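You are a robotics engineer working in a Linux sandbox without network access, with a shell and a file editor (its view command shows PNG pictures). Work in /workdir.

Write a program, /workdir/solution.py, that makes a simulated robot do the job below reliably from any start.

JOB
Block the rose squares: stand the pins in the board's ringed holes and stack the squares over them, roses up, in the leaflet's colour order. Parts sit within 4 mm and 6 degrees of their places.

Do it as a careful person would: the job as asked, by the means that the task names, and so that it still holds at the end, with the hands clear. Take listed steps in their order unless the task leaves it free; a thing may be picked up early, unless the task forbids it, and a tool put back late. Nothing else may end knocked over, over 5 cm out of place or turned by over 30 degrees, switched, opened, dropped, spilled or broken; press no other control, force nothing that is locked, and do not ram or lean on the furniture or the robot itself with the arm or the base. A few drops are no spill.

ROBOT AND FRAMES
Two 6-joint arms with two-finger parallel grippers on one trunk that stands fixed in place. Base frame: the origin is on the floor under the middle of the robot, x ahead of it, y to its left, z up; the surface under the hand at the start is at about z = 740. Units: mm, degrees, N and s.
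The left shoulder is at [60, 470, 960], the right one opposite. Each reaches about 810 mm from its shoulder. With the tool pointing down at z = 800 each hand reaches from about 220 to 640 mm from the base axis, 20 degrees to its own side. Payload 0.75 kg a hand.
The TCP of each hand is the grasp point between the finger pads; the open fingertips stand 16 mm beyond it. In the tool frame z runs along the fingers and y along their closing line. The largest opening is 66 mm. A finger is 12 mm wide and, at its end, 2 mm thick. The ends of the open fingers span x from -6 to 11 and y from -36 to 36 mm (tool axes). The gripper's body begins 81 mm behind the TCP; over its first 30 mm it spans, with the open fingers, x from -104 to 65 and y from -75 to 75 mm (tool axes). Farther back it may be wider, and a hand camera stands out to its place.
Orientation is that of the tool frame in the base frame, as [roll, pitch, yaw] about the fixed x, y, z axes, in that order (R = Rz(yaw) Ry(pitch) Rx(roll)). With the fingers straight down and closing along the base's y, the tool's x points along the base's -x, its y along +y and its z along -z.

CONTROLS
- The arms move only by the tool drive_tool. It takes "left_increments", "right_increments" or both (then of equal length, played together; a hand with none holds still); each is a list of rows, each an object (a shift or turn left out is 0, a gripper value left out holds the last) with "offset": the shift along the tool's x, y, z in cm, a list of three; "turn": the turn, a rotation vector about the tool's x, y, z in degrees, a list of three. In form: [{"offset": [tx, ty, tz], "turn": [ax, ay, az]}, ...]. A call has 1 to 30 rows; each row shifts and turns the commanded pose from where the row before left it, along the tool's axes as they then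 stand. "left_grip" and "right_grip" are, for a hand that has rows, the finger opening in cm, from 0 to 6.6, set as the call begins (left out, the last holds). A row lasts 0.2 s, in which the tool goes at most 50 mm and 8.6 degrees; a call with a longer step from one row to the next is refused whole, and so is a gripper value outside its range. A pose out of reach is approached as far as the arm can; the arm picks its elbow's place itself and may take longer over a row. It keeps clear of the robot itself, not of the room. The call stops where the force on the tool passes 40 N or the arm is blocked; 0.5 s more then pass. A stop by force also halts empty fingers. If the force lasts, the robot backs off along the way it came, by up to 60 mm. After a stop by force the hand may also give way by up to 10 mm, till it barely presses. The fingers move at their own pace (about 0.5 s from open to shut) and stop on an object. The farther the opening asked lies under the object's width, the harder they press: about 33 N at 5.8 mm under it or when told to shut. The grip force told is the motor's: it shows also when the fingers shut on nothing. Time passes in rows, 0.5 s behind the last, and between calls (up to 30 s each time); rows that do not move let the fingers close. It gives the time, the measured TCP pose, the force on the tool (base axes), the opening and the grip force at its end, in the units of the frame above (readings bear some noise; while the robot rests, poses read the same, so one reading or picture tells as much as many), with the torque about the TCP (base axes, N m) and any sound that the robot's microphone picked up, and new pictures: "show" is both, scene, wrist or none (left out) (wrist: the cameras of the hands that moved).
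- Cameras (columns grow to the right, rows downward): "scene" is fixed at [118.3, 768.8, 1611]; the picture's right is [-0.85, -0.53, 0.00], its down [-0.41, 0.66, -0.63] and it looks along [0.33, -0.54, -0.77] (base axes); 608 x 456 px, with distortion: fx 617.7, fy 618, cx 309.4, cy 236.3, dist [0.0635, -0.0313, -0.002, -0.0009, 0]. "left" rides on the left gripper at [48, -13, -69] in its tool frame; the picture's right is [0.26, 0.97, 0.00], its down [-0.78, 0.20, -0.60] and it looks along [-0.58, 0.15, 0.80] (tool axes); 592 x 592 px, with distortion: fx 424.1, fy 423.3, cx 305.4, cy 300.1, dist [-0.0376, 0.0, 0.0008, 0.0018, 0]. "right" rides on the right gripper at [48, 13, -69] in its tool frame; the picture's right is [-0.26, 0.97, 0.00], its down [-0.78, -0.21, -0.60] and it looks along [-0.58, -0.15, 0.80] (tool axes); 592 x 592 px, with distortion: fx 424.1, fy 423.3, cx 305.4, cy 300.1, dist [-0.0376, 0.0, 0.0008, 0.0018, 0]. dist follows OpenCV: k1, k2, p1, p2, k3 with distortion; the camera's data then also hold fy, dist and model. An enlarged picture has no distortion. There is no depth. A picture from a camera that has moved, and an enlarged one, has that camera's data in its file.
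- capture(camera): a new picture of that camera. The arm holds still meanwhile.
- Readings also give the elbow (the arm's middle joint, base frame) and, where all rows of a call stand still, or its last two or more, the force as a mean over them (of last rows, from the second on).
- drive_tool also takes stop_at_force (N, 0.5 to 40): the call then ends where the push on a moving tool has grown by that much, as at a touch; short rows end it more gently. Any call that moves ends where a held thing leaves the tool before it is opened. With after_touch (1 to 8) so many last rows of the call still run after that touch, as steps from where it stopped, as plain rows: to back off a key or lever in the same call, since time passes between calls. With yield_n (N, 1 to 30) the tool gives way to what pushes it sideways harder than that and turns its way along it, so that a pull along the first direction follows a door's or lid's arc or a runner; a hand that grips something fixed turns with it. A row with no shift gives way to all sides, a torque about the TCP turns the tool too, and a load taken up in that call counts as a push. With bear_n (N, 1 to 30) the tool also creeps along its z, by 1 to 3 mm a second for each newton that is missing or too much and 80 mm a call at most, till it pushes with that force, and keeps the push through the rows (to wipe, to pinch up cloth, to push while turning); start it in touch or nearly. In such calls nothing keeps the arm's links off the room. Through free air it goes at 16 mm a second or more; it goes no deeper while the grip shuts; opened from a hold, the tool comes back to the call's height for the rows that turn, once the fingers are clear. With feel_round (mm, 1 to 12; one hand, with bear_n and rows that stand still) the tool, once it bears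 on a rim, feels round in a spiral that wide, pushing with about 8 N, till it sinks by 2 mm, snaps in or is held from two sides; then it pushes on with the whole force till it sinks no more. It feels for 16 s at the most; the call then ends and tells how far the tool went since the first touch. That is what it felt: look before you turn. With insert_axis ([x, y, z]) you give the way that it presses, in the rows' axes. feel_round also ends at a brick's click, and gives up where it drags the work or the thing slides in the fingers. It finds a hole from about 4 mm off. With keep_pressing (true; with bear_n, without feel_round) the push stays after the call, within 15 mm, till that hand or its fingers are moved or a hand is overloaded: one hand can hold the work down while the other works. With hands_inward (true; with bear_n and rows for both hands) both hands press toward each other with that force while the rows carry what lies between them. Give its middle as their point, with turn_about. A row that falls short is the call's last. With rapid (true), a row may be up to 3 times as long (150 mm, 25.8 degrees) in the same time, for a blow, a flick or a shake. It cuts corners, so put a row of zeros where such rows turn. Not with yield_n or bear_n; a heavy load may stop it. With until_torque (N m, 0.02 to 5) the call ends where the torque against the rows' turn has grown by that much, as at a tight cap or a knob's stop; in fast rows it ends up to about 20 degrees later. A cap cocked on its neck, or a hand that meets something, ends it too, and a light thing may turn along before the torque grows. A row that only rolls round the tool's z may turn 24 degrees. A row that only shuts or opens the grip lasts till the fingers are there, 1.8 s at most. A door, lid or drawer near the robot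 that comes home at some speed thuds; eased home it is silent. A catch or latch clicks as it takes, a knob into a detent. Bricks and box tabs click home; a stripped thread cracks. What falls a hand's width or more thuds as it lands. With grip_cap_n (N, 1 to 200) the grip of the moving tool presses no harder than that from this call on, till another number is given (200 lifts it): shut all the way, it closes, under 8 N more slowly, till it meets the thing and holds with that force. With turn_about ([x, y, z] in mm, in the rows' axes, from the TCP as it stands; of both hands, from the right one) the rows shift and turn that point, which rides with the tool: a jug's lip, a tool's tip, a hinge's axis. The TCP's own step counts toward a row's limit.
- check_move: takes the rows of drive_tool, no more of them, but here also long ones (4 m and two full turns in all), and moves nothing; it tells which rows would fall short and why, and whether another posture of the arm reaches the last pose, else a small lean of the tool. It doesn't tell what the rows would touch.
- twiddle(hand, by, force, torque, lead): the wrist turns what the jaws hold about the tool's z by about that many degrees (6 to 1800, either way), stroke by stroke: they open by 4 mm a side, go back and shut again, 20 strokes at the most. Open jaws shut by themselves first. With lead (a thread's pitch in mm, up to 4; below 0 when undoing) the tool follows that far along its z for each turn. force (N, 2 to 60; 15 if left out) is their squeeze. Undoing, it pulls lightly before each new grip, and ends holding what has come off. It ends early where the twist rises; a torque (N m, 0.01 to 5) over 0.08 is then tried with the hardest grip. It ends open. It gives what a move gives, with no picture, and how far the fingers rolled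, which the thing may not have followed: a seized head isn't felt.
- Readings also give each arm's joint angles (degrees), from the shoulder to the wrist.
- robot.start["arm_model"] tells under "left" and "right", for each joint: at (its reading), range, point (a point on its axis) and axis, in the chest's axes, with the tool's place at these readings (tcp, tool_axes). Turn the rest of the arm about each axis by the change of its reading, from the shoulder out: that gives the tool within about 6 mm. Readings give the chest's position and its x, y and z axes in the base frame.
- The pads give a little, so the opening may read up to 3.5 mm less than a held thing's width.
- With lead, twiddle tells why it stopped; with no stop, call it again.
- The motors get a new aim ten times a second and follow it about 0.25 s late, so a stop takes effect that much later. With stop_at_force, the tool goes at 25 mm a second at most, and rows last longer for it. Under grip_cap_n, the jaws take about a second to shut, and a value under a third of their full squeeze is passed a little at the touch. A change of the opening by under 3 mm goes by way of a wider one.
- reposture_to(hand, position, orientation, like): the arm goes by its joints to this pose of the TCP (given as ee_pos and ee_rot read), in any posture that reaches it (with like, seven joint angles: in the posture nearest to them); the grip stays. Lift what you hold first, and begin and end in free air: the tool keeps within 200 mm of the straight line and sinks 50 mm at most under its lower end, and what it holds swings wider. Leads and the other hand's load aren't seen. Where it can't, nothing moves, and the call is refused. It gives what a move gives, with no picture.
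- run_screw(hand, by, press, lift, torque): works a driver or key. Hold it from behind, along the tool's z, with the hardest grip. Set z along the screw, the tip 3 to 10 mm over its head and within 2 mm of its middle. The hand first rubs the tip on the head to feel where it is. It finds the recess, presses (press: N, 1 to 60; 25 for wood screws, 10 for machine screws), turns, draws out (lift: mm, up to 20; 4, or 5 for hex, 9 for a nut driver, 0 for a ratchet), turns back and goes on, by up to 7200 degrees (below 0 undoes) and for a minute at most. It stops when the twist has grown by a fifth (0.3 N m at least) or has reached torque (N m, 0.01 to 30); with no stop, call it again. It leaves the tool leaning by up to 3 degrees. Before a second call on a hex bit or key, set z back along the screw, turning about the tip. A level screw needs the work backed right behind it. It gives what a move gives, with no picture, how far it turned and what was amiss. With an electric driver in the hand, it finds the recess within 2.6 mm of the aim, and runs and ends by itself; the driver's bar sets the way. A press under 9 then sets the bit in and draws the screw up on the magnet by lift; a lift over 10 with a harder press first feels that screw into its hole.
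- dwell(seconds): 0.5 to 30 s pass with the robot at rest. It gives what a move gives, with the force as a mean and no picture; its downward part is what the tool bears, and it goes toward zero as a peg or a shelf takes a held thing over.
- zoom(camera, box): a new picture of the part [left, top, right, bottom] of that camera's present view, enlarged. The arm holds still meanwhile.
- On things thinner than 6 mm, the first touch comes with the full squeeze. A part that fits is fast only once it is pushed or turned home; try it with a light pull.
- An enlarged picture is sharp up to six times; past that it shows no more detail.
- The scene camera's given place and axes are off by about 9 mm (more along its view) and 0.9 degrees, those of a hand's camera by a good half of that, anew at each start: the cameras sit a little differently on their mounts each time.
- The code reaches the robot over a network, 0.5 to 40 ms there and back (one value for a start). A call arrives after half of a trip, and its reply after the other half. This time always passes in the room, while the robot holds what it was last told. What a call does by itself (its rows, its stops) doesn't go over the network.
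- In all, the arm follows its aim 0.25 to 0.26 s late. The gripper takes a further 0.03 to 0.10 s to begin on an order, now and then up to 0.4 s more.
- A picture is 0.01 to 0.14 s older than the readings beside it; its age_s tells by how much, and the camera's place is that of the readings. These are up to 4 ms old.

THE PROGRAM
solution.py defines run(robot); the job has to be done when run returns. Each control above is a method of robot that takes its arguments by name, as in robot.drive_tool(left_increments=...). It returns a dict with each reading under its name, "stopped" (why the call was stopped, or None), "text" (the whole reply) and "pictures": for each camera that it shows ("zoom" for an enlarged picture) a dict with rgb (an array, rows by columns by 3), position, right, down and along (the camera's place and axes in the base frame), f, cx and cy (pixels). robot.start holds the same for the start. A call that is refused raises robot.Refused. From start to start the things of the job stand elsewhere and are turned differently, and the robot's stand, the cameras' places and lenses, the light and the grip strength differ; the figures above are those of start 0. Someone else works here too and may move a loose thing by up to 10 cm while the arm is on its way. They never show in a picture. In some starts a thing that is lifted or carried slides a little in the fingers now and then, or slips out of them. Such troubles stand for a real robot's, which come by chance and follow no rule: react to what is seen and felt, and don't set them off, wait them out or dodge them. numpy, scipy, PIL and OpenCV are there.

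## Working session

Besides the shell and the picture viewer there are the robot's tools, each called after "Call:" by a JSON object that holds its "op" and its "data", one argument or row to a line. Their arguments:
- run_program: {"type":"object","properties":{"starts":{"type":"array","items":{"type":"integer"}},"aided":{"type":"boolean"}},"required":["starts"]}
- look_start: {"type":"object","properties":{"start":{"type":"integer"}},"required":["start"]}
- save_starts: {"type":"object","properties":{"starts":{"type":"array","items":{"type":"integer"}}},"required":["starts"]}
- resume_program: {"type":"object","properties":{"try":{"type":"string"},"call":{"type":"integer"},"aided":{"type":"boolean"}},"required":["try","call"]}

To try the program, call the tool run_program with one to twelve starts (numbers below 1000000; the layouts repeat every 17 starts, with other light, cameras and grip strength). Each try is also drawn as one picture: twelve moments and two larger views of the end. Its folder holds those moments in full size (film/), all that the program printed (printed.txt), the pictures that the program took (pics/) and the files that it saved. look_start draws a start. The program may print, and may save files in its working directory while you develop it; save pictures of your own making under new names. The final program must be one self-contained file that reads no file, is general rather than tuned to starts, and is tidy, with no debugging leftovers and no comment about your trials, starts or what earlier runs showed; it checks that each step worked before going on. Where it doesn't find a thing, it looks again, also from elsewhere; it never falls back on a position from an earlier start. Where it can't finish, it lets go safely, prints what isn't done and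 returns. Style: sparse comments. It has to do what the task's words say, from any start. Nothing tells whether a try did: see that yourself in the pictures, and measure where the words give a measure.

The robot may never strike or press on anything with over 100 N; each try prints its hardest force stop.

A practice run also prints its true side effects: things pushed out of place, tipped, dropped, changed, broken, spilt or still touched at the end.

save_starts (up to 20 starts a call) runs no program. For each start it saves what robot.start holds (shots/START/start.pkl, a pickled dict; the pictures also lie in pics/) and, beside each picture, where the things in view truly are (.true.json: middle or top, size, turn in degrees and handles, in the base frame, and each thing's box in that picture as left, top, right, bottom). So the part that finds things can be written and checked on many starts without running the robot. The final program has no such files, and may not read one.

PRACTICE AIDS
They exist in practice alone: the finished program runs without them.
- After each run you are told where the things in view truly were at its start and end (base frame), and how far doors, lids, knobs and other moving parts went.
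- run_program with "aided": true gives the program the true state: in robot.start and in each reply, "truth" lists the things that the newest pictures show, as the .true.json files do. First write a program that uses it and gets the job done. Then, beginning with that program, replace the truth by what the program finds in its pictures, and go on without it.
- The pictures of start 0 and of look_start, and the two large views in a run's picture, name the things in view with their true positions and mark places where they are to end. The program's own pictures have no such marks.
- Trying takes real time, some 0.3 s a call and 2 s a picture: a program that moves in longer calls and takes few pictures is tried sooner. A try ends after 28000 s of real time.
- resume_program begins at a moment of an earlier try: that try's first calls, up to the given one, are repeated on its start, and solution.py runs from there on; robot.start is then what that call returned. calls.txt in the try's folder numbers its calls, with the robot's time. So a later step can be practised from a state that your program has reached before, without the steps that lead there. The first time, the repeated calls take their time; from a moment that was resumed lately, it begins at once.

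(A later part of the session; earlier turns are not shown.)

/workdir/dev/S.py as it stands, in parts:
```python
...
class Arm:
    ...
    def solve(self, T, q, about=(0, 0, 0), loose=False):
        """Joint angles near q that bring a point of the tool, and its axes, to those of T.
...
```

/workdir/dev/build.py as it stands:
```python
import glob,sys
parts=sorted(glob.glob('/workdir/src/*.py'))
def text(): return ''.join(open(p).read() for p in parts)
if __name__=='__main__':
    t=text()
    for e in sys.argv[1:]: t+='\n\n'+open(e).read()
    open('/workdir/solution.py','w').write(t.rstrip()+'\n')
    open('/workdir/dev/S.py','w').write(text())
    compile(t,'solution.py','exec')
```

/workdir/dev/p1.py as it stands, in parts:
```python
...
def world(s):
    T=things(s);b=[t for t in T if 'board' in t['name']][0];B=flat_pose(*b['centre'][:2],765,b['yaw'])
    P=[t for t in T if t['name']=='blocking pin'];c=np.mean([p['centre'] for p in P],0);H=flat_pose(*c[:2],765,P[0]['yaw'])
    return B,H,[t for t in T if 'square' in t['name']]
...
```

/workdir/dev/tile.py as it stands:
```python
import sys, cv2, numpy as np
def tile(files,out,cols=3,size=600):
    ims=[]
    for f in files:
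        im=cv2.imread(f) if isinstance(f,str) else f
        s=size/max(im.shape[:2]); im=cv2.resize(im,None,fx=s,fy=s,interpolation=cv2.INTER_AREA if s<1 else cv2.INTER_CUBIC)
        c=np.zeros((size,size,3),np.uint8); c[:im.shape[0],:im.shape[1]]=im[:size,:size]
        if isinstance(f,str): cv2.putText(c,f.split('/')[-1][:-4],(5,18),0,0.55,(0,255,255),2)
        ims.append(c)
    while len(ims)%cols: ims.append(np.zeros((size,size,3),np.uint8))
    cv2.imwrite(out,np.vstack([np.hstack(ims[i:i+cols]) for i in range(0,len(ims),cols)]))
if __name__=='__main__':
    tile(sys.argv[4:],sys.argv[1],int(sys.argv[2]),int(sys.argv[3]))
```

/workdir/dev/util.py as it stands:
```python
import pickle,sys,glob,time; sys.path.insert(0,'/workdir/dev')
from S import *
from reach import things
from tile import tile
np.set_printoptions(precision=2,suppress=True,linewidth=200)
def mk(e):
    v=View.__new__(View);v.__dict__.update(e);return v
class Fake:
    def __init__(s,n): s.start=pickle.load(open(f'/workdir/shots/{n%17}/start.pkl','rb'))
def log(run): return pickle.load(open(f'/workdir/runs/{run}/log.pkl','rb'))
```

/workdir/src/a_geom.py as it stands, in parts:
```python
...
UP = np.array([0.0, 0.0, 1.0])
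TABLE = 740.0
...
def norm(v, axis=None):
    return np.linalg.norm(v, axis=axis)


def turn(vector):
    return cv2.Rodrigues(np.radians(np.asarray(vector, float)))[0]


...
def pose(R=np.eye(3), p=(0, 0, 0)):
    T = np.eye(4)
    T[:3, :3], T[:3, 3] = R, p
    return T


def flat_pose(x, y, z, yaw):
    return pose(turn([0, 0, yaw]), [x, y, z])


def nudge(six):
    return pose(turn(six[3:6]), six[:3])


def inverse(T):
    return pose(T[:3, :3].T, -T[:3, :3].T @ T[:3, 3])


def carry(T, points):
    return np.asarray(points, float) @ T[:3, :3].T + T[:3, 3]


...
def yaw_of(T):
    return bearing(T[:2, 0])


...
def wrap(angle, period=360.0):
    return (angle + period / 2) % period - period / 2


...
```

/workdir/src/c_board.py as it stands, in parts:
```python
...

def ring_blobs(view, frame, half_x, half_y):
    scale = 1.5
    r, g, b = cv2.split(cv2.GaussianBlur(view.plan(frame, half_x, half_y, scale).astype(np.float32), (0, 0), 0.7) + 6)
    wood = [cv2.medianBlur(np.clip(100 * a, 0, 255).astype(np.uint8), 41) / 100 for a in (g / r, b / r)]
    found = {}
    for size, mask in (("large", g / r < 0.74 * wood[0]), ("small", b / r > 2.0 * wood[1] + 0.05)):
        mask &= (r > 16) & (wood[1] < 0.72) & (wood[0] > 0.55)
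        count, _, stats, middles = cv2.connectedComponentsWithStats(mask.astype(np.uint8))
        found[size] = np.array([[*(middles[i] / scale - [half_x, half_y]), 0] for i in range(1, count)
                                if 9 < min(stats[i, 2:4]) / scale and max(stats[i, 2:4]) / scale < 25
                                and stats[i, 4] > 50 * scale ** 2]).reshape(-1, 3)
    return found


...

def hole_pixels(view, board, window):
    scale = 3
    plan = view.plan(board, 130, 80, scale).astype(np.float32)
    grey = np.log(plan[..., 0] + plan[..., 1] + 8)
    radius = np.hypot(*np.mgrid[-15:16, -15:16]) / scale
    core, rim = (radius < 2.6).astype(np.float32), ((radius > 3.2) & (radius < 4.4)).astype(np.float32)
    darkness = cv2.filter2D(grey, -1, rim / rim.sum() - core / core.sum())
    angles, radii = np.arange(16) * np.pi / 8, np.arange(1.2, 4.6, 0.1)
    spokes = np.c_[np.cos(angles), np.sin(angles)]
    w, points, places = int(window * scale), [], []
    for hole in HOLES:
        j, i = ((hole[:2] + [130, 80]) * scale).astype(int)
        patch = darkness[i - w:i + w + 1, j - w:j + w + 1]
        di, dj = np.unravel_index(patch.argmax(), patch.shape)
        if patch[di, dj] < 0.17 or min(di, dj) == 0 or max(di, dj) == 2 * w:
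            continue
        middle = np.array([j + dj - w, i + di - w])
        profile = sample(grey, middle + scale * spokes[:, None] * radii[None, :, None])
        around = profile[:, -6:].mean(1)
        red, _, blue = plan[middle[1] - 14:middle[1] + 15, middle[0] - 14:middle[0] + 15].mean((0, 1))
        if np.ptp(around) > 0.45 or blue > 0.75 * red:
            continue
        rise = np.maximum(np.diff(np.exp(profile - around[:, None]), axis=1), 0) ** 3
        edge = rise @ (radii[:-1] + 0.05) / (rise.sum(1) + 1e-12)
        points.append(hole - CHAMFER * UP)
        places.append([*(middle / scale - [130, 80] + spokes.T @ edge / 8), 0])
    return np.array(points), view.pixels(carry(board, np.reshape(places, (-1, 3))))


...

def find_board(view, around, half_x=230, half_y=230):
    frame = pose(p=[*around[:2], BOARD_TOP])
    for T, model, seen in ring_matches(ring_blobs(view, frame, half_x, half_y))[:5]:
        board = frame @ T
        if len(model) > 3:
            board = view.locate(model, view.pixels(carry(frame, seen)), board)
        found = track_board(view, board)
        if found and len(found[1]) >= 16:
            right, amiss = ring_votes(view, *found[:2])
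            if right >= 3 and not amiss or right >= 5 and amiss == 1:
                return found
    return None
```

```bash
cd /workdir && cat > src/b_cam.py <<'E'
# ---------------------------------------------------------------- pictures

def white_of(rgb):
    pixels = rgb.reshape(-1, 3)[::7].astype(float)
    top = pixels.max(1)
    pixels = pixels[(top > 80) & (top < 250) & (pixels.min(1) > 0.7 * top)]
    return np.median(pixels / pixels.mean(1, keepdims=True), 0) if len(pixels) > 200 else np.ones(3)


def sample(image, pixels):
    pixels = np.clip(pixels, -1e4, 1e4).astype(np.float32)
    return cv2.remap(image, pixels[..., 0], pixels[..., 1], cv2.INTER_LINEAR, borderValue=0)


def chroma(rgb):
    r, g, b = np.moveaxis(np.log(rgb + 12), -1, 0)
    return np.stack([r - g, b - (r + g) / 2], -1)


class View:
    """A picture with its lens and the best known pose of its camera."""

    def __init__(self, picture, white=1.0):
        self.rgb = np.ascontiguousarray(picture["rgb"] / white, np.float32)
        self.open = np.ones(self.rgb.shape[:2], np.float32)
        u, _, vt = np.linalg.svd(np.array([picture["right"], picture["down"], picture["along"]], float).T)
        self.pose = pose(u @ vt, picture["position"])
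        self.K = np.array([[picture["f"], 0, picture["cx"]],
                           [0, picture.get("fy", picture["f"]), picture["cy"]], [0, 0, 1.0]])
        self.dist = np.array(picture.get("dist", np.zeros(5)), float)

    @property
    def eye(self):
        return self.pose[:3, 3]

    def project(self, local):
        z = np.maximum(local[..., 2], 1e-3)
        x, y = local[..., 0] / z, local[..., 1] / z
        k1, k2, p1, p2, k3 = self.dist
        r = np.minimum(x * x + y * y, 1.5)
        gain = 1 + r * (k1 + r * (k2 + r * k3))
        u = x * gain + 2 * p1 * x * y + p2 * (r + 2 * x * x)
        v = y * gain + p1 * (r + 2 * y * y) + 2 * p2 * x * y
        return np.stack([self.K[0, 0] * u + self.K[0, 2], self.K[1, 1] * v + self.K[1, 2]], -1)

    def pixels(self, points):
        return self.project(carry(inverse(self.pose), points))

    def rays(self, pixels):
        flat = cv2.undistortPoints(np.asarray(pixels, float).reshape(-1, 1, 2), self.K, self.dist)
        return np.c_[flat.reshape(-1, 2), np.ones(len(flat))] @ self.pose[:3, :3].T

    def cover(self, points):
        """Mark what a convex body hides."""
        local = carry(inverse(self.pose), points)
        hull = cv2.convexHull(self.project(local[local[:, 2] > 5]).astype(np.int32))
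        cv2.fillConvexPoly(self.open, hull, 0)
        cv2.polylines(self.open, [hull], True, 0, int(self.K[0, 0] / 60))

    def plan(self, frame, half, scale, image=None):
        """The picture laid flat on the xy plane of a frame, at scale pixels a millimetre."""
        xs, ys = (np.arange(-h * scale, h * scale + 1) / scale for h in half)
        T = inverse(self.pose) @ frame
        local = xs[None, :, None] * T[:3, 0] + ys[:, None, None] * T[:3, 1] + T[:3, 3]
        return sample(self.rgb if image is None else image, self.project(local))

    def locate(self, points, pixels, guess):
        """The pose of a thing whose points lie at these pixels."""
        T = inverse(self.pose) @ guess
        r, t = cv2.solvePnPRefineLM(np.ascontiguousarray(points), np.ascontiguousarray(pixels), self.K,
                                    self.dist, cv2.Rodrigues(T[:3, :3])[0], T[:3, 3:].copy())
        return self.pose @ pose(cv2.Rodrigues(r)[0], t.ravel())


E
cat > src/c_things.py <<'E'
# ---------------------------------------------------------------- flat things

class Slab:
    """A rectangular thing of one colour. Its frame lies at the middle of its underside."""

    def __init__(self, name, half, thickness, hue, saturation, band=None, eyelets=()):
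        self.name, self.half, self.thickness = name, np.array(half, float), thickness
        self.hue, self.saturation, self.band = hue, saturation, band
        self.period = 90 if half[0] == half[1] else 180
        points, normals = [], []
        for k, sign in itertools.product((0, 1), (-1, 1)):
            out, along = sign * np.eye(3)[k], np.eye(3)[1 - k]
            for s in np.linspace(-1, 1, 30) * (half[1 - k] - 7):
                points.append(out * half[k] + s * along)
                normals.append(out)
        for eyelet, angle in itertools.product(eyelets, range(0, 360, 30)):
            out = turn([0, 0, angle])[0]
            points.append(eyelet - EYELET * out)
            normals.append(out)
        self.points, self.normals = np.array(points), np.array(normals)
        self.pose = None

    def likeness(self, view):
        """1 where the picture has this thing's colour, -1 where it has not."""
        hue, saturation, _ = cv2.split(cv2.cvtColor(cv2.GaussianBlur(view.rgb, (0, 0), 0.8) + 6, cv2.COLOR_RGB2HSV))
        (hue_from, hue_to), (low, high) = self.hue, self.saturation
        inside = np.minimum(((hue_to - hue_from) / 2 - abs(wrap(hue - (hue_from + hue_to) / 2))) / 2,
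                            np.minimum(saturation - low, high - saturation) / 0.04)
        return np.clip(inside, -1, 1).astype(np.float32)

    def spot(self, view, around, half):
        """Search a region of the table: the best match (0 to 1) and its pose."""
        scale, half = 0.4, np.ceil(np.array(half) / 5) * 5
        frame = pose(p=[*around[:2], TABLE + 0.7 * self.thickness])
        plan = view.plan(frame, half, scale, self.likeness(view) * view.open)
        reach = int((norm(self.half) + 30) * scale)
        y, x = np.mgrid[-reach:reach + 1, -reach:reach + 1] / scale
        best = (-1, None)
        for yaw in np.arange(0, self.period, 5 if self.band is None else 7.5):
            local = np.stack([x, y], -1) @ turn([0, 0, yaw])[:2, :2]
            beyond = (abs(local) - self.half).max(-1)
            own = (beyond < 0) & (beyond > -(self.band or 25))
            other = (beyond > 2 + self.thickness / 4) & (beyond < 10 + self.thickness / 2)
            if self.band:
                other |= (beyond < -self.band - 3) & (beyond > -self.band - 10)
            match = cv2.filter2D(plan, -1, own / own.sum() - other / other.sum(), borderType=cv2.BORDER_CONSTANT)
            _, score, _, at = cv2.minMaxLoc(match)
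            if score / 2 > best[0]:
                best = (score / 2, flat_pose(*(frame[:2, 3] + np.array(at) / scale - half), TABLE, yaw))
        return best

    def edges(self, view, T, reach, colour):
        """Where the outline truly lies, within reach of where a pose puts it."""
        eye = carry(inverse(T), view.eye)
        near = np.einsum("ij,ij->i", eye - self.points, self.normals) > 0
        points = self.points + np.where(near, 0, self.thickness)[:, None] * UP
        step = max(0.2, reach / 15)
        offsets, width = np.arange(-23, 24) * step, 8
        pixels = view.pixels(carry(T, points[:, None] + offsets[:, None] * self.normals[:, None]))
        seen = sample(view.open, pixels) > 0.99
        gap = norm(chroma(sample(view.rgb, pixels)) - colour, -1)
        sums = np.pad(np.cumsum(np.minimum(gap, 0.45), 1), ((0, 0), (1, 0)))
        inner, outer = (sums[:, width:-width] - sums[:, :-2 * width]), (sums[:, 2 * width:] - sums[:, width:-width])
        rows, at = np.arange(len(points)), (outer - inner).argmax(1)
        window = at[:, None] + np.arange(2 * width)
        profile = gap[rows[:, None], window]
        low, high = np.median(profile[:, :5], 1), np.median(profile[:, -4:], 1)
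        good = seen[rows[:, None], window].all(1) & (high - low > 0.15) & (low < 0.36) & (at > 0) & (at < 31)
        share = np.clip((high[:, None] - profile) / np.maximum(high - low, 0.01)[:, None], 0, 1)
        found = offsets[at] + (share.sum(1) - 0.5) * step
        places = carry(T, points + found[:, None] * self.normals)
        return points[good], self.normals[good], places[good], seen[:, 15:32].all(1).sum()

    def fit(self, view, guess, spread, reaches=(6, 3, 2)):
        """Fit the outline, keeping to about spread (mm and degrees) of the guess: the pose, or None."""
        likeness, x, T = self.likeness(view) * view.open, np.zeros(6), guess
        for reach in reaches:
            inside = view.pixels(carry(T, self.points - 6 * self.normals + self.thickness * UP))[None]
            own = sample(likeness, inside) > 0
            if own.sum() < 12:
                return None
            colour = np.median(chroma(sample(view.rgb, inside))[own], 0)
            points, normals, places, seen = self.edges(view, T, reach, colour)
            if len(points) < 20:
                return None
            planes = np.cross(places - view.eye, np.cross(UP, normals) @ T[:3, :3].T)
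            planes /= norm(planes, 1)[:, None]

            def misfit(x):
                return np.einsum("ij,ij->i", carry(guess @ nudge(x), points) - view.eye, planes)

            for _ in range(5):
                error = misfit(x)
                J = np.array([misfit(x + 0.01 * e) - error for e in np.eye(6)]).T / 0.01
                weights = 0.5 / (1 + (error / (0.25 * reach)) ** 2) ** 2
                A = J.T @ (J * weights[:, None]) + np.diag(np.power(spread, -2.0))
                x -= np.linalg.solve(A, J.T @ (weights * error) + x / np.square(spread))
            T = guess @ nudge(x)
        fitting = abs(misfit(x)) < 0.8 + norm(T[:3, 3] - view.eye) / view.K[0, 0]
        self.support = fitting.sum(), seen, np.sqrt(np.diag(np.linalg.inv(A)))
        sure = np.sqrt(np.diag(np.linalg.inv(A)))[[0, 1, 5]].max() < 1.5
        return T if sure and fitting.sum() > max(20, 0.4 * seen) else None


def square(name, size, hue, saturation):
    half = {"large": 50.0, "small": 40.0}[size]
    thing = Slab(name, (half, half), 3.0, hue, saturation, 15, corners(half - 10, half - 10))
    thing.size = size
    return thing


def corners(x, y):
    return np.array([[-x, -y, 0], [-x, y, 0], [x, -y, 0], [x, y, 0]], float)


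def leaflet_order():
    return [square("teal", "large", (165, 200), (0.25, 2)), square("blue", "small", (205, 240), (0.3, 2)),
            square("yellow", "large", (38.5, 58), (0.55, 2)), square("orange", "small", (10, 30), (0.55, 2)),
            square("purple", "large", (258, 298), (0.25, 2)), square("green", "small", (90, 135), (0.25, 2)),
            square("pink", "large", (325, 358), (0.22, 0.62))]


def make_board():
    return Slab("board", (130, 80), 25.0, (28, 44), (0.35, 0.75))


def make_holder():
    return Slab("pin block", (80, 35), 25.0, (2, 29), (0.2, 0.66))


EYELET = 4.6
SLOTS = np.array([[x, y, 0.0] for x in (-60, -20, 20, 60) for y in (-18, 18)])


E
git init -q . 2>/dev/null; mv src/c_board.py src/d_board.py
python3 - <<'E'
p='/workdir/src/d_board.py';t=open(p).read()
a=t.index('def ring_blobs');b=t.index('def hole_pixels')
t=t[:a]+t[b:]
a=t.index('def find_board');t=t[:a]
t=t.replace("view.plan(board, 130, 80, scale).astype(np.float32)","view.plan(board, (130, 80), scale)")
open(p,'w').write(t)
E
rm -rf .git; python3 dev/build.py
cat > dev/t_spot.py <<'E'
from util import *
from p1 import world
for s in range(17):
    st=Fake(s).start;pic=st['pictures']['scene'];v=View(pic,white_of(pic['rgb']));B,H,SQ=world(s);o='%2d'%s;t0=time.time()
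    for th in[make_board(),make_holder()]+leaflet_order():
        sc,T=th.spot(v,(500,100),(280,560))
        cand=[B] if th.name=='board' else [H] if th.name=='pin block' else [flat_pose(*t['centre'],t['yaw']) for t in SQ if th.size in t['name']]
        c=min(cand,key=lambda c:norm((c-T)[:2,3]));F=th.fit(v,T,[10,10,.1,.1,.1,10],(10,6,5))
        o+=' | %s %.2f d%3.0f a%3.0f%s'%(th.name[:2],sc,norm((c-T)[:2,3]),wrap(yaw_of(T if F is None else F)-yaw_of(c),th.period),'-' if F is None else '+')
    print(o,'%.1f'%(time.time()-t0))
E
python3 dev/t_spot.py
```

```text
 0 | bo 0.95 d 19 a  2+ | pi 0.95 d 25 a  2- | te 0.75 d 17 a -0+ | bl 0.65 d 29 a  0+ | ye 0.39 d 24 a  0+ | or 0.69 d 14 a  0+ | pu 0.64 d 13 a  1+ | gr 0.54 d 25 a  0+ | pi 0.81 d 25 a  0+ 1.8
 1 | bo 0.59 d 33 a -1+ | pi 0.94 d 30 a -1+ | te 0.55 d 30 a -1+ | bl 0.54 d 31 a -0+ | ye 0.19 d 33 a -1+ | or 0.45 d285 a-36- | pu 0.43 d 31 a -1+ | gr 0.63 d 33 a -1+ | pi 0.38 d 27 a -1+ 1.7
 2 | bo 0.89 d 22 a -0+ | pi 0.87 d 20 a -2+ | te 0.39 d 22 a -2+ | bl 0.82 d 13 a -1+ | ye 0.56 d 19 a -1+ | or 0.35 d 25 a  0+ | pu 0.51 d 24 a -1+ | gr 0.76 d 17 a -0+ | pi 0.70 d 16 a -1+ 1.7
 3 | bo 0.93 d 22 a -0+ | pi 0.87 d 22 a -3+ | te 0.70 d 21 a -1+ | bl 0.61 d 20 a -2+ | ye 0.41 d 20 a -1+ | or 0.70 d 21 a -1+ | pu 0.64 d 22 a -1+ | gr 0.58 d 19 a -1+ | pi 0.73 d 19 a  0+ 1.8
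 4 | bo 0.95 d  6 a -1+ | pi 0.87 d  2 a  3- | te 0.77 d  9 a -1+ | bl 0.61 d 11 a -0+ | ye 0.27 d  8 a -0+ | or 0.66 d 10 a  0+ | pu 0.63 d  7 a -1+ | gr 0.17 d  7 a 17- | pi 0.66 d  8 a -0+ 1.7
 5 | bo 0.97 d 14 a  1+ | pi 0.79 d 14 a  0- | te 0.71 d 13 a  1+ | bl 0.79 d 20 a  1+ | ye 0.31 d 21 a  1+ | or 0.66 d  9 a  1+ | pu 0.64 d 11 a  1+ | gr 0.45 d 21 a  1+ | pi 0.78 d 20 a  1+ 1.8
 6 | bo 0.53 d118 a -2- | pi 0.98 d 17 a -0+ | te 0.62 d 22 a  0+ | bl 0.78 d 17 a  1+ | ye 0.42 d 20 a  0+ | or 0.67 d 32 a -1+ | pu 0.52 d 29 a  1+ | gr 0.83 d 17 a  0+ | pi 0.35 d 17 a  1- 1.9
 7 | bo 0.52 d 26 a -1+ | pi 0.87 d 24 a  0+ | te 0.53 d 28 a -0+ | bl 0.84 d 16 a -1+ | ye 0.26 d 19 a -0+ | or 0.28 d 30 a  5- | pu 0.46 d 29 a  2- | gr 0.57 d 17 a -1+ | pi 0.35 d 18 a  2- 1.7
 8 | bo 0.97 d 31 a -0+ | pi 0.93 d 31 a -1+ | te 0.68 d 27 a -1+ | bl 0.69 d 38 a -1+ | ye 0.29 d 36 a -4- | or 0.67 d 25 a -1+ | pu 0.62 d 27 a -1+ | gr 0.57 d 38 a  0+ | pi 0.73 d 34 a -1+ 1.8
 9 | bo 0.45 d 26 a  1+ | pi 0.87 d 23 a  1- | te 0.55 d 23 a -1+ | bl 0.74 d 20 a  0+ | ye 0.11 d 62 a -8- | or 0.27 d138 a 13- | pu 0.29 d 25 a -8- | gr 0.45 d 19 a  2+ | pi 0.12 d 54 a-22- 1.7
10 | bo 0.93 d 12 a -1+ | pi 0.98 d 12 a -1+ | te 0.66 d 11 a -1+ | bl 0.75 d 18 a -1+ | ye 0.31 d 17 a -1+ | or 0.79 d  8 a -1+ | pu 0.72 d  9 a -1+ | gr 0.31 d240 a 23- | pi 0.73 d 15 a -1+ 1.7
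11 | bo 0.93 d 35 a -1+ | pi 0.97 d 32 a -1+ | te 0.68 d 17 a  0+ | bl 0.62 d 52 a -0+ | ye 0.33 d 41 a  3+ | or 0.66 d 18 a  0+ | pu 0.69 d 20 a -0+ | gr 0.48 d 50 a 12- | pi 0.73 d 41 a  7- 1.9
12 | bo 0.86 d 41 a  0+ | pi 0.86 d 30 a -3+ | te 0.68 d 33 a -1+ | bl 0.68 d 49 a -1+ | ye 0.16 d 48 a  1+ | or 0.59 d 32 a  1+ | pu 0.58 d 38 a -0+ | gr 0.11 d149 a 12- | pi 0.63 d 45 a -0+ 1.7
13 | bo 0.88 d 10 a  1+ | pi 0.84 d 14 a  1+ | te 0.73 d  6 a  0+ | bl 0.67 d 13 a  1+ | ye 0.33 d 12 a -1+ | or 0.76 d  6 a  1+ | pu 0.60 d  7 a  1+ | gr 0.53 d 14 a  1+ | pi 0.70 d 11 a  1+ 1.6
14 | bo 0.88 d  7 a -0+ | pi 0.90 d  5 a -2- | te 0.74 d  7 a -0+ | bl 0.11 d211 a 16- | ye 0.25 d  8 a -2- | or 0.70 d  6 a -1+ | pu 0.61 d  8 a -0+ | gr 0.30 d  7 a -0+ | pi 0.34 d  7 a  0+ 2.0
15 | bo 0.96 d 19 a  1+ | pi 0.90 d 19 a  1+ | te 0.59 d 21 a  1+ | bl 0.11 d215 a 28- | ye 0.21 d 19 a -1+ | or 0.59 d 23 a  1+ | pu 0.57 d 20 a  0+ | gr 0.52 d 24 a  1+ | pi 0.51 d 22 a  1+ 2.0
16 | bo 0.90 d 18 a  0+ | pi 0.80 d 20 a  0+ | te 0.67 d 16 a  0+ | bl 0.68 d 16 a  0+ | ye 0.31 d 16 a  0+ | or 0.66 d 19 a  0+ | pu 0.64 d 18 a  0+ | gr 0.50 d 16 a -1+ | pi 0.70 d 14 a  0+ 1.7
```

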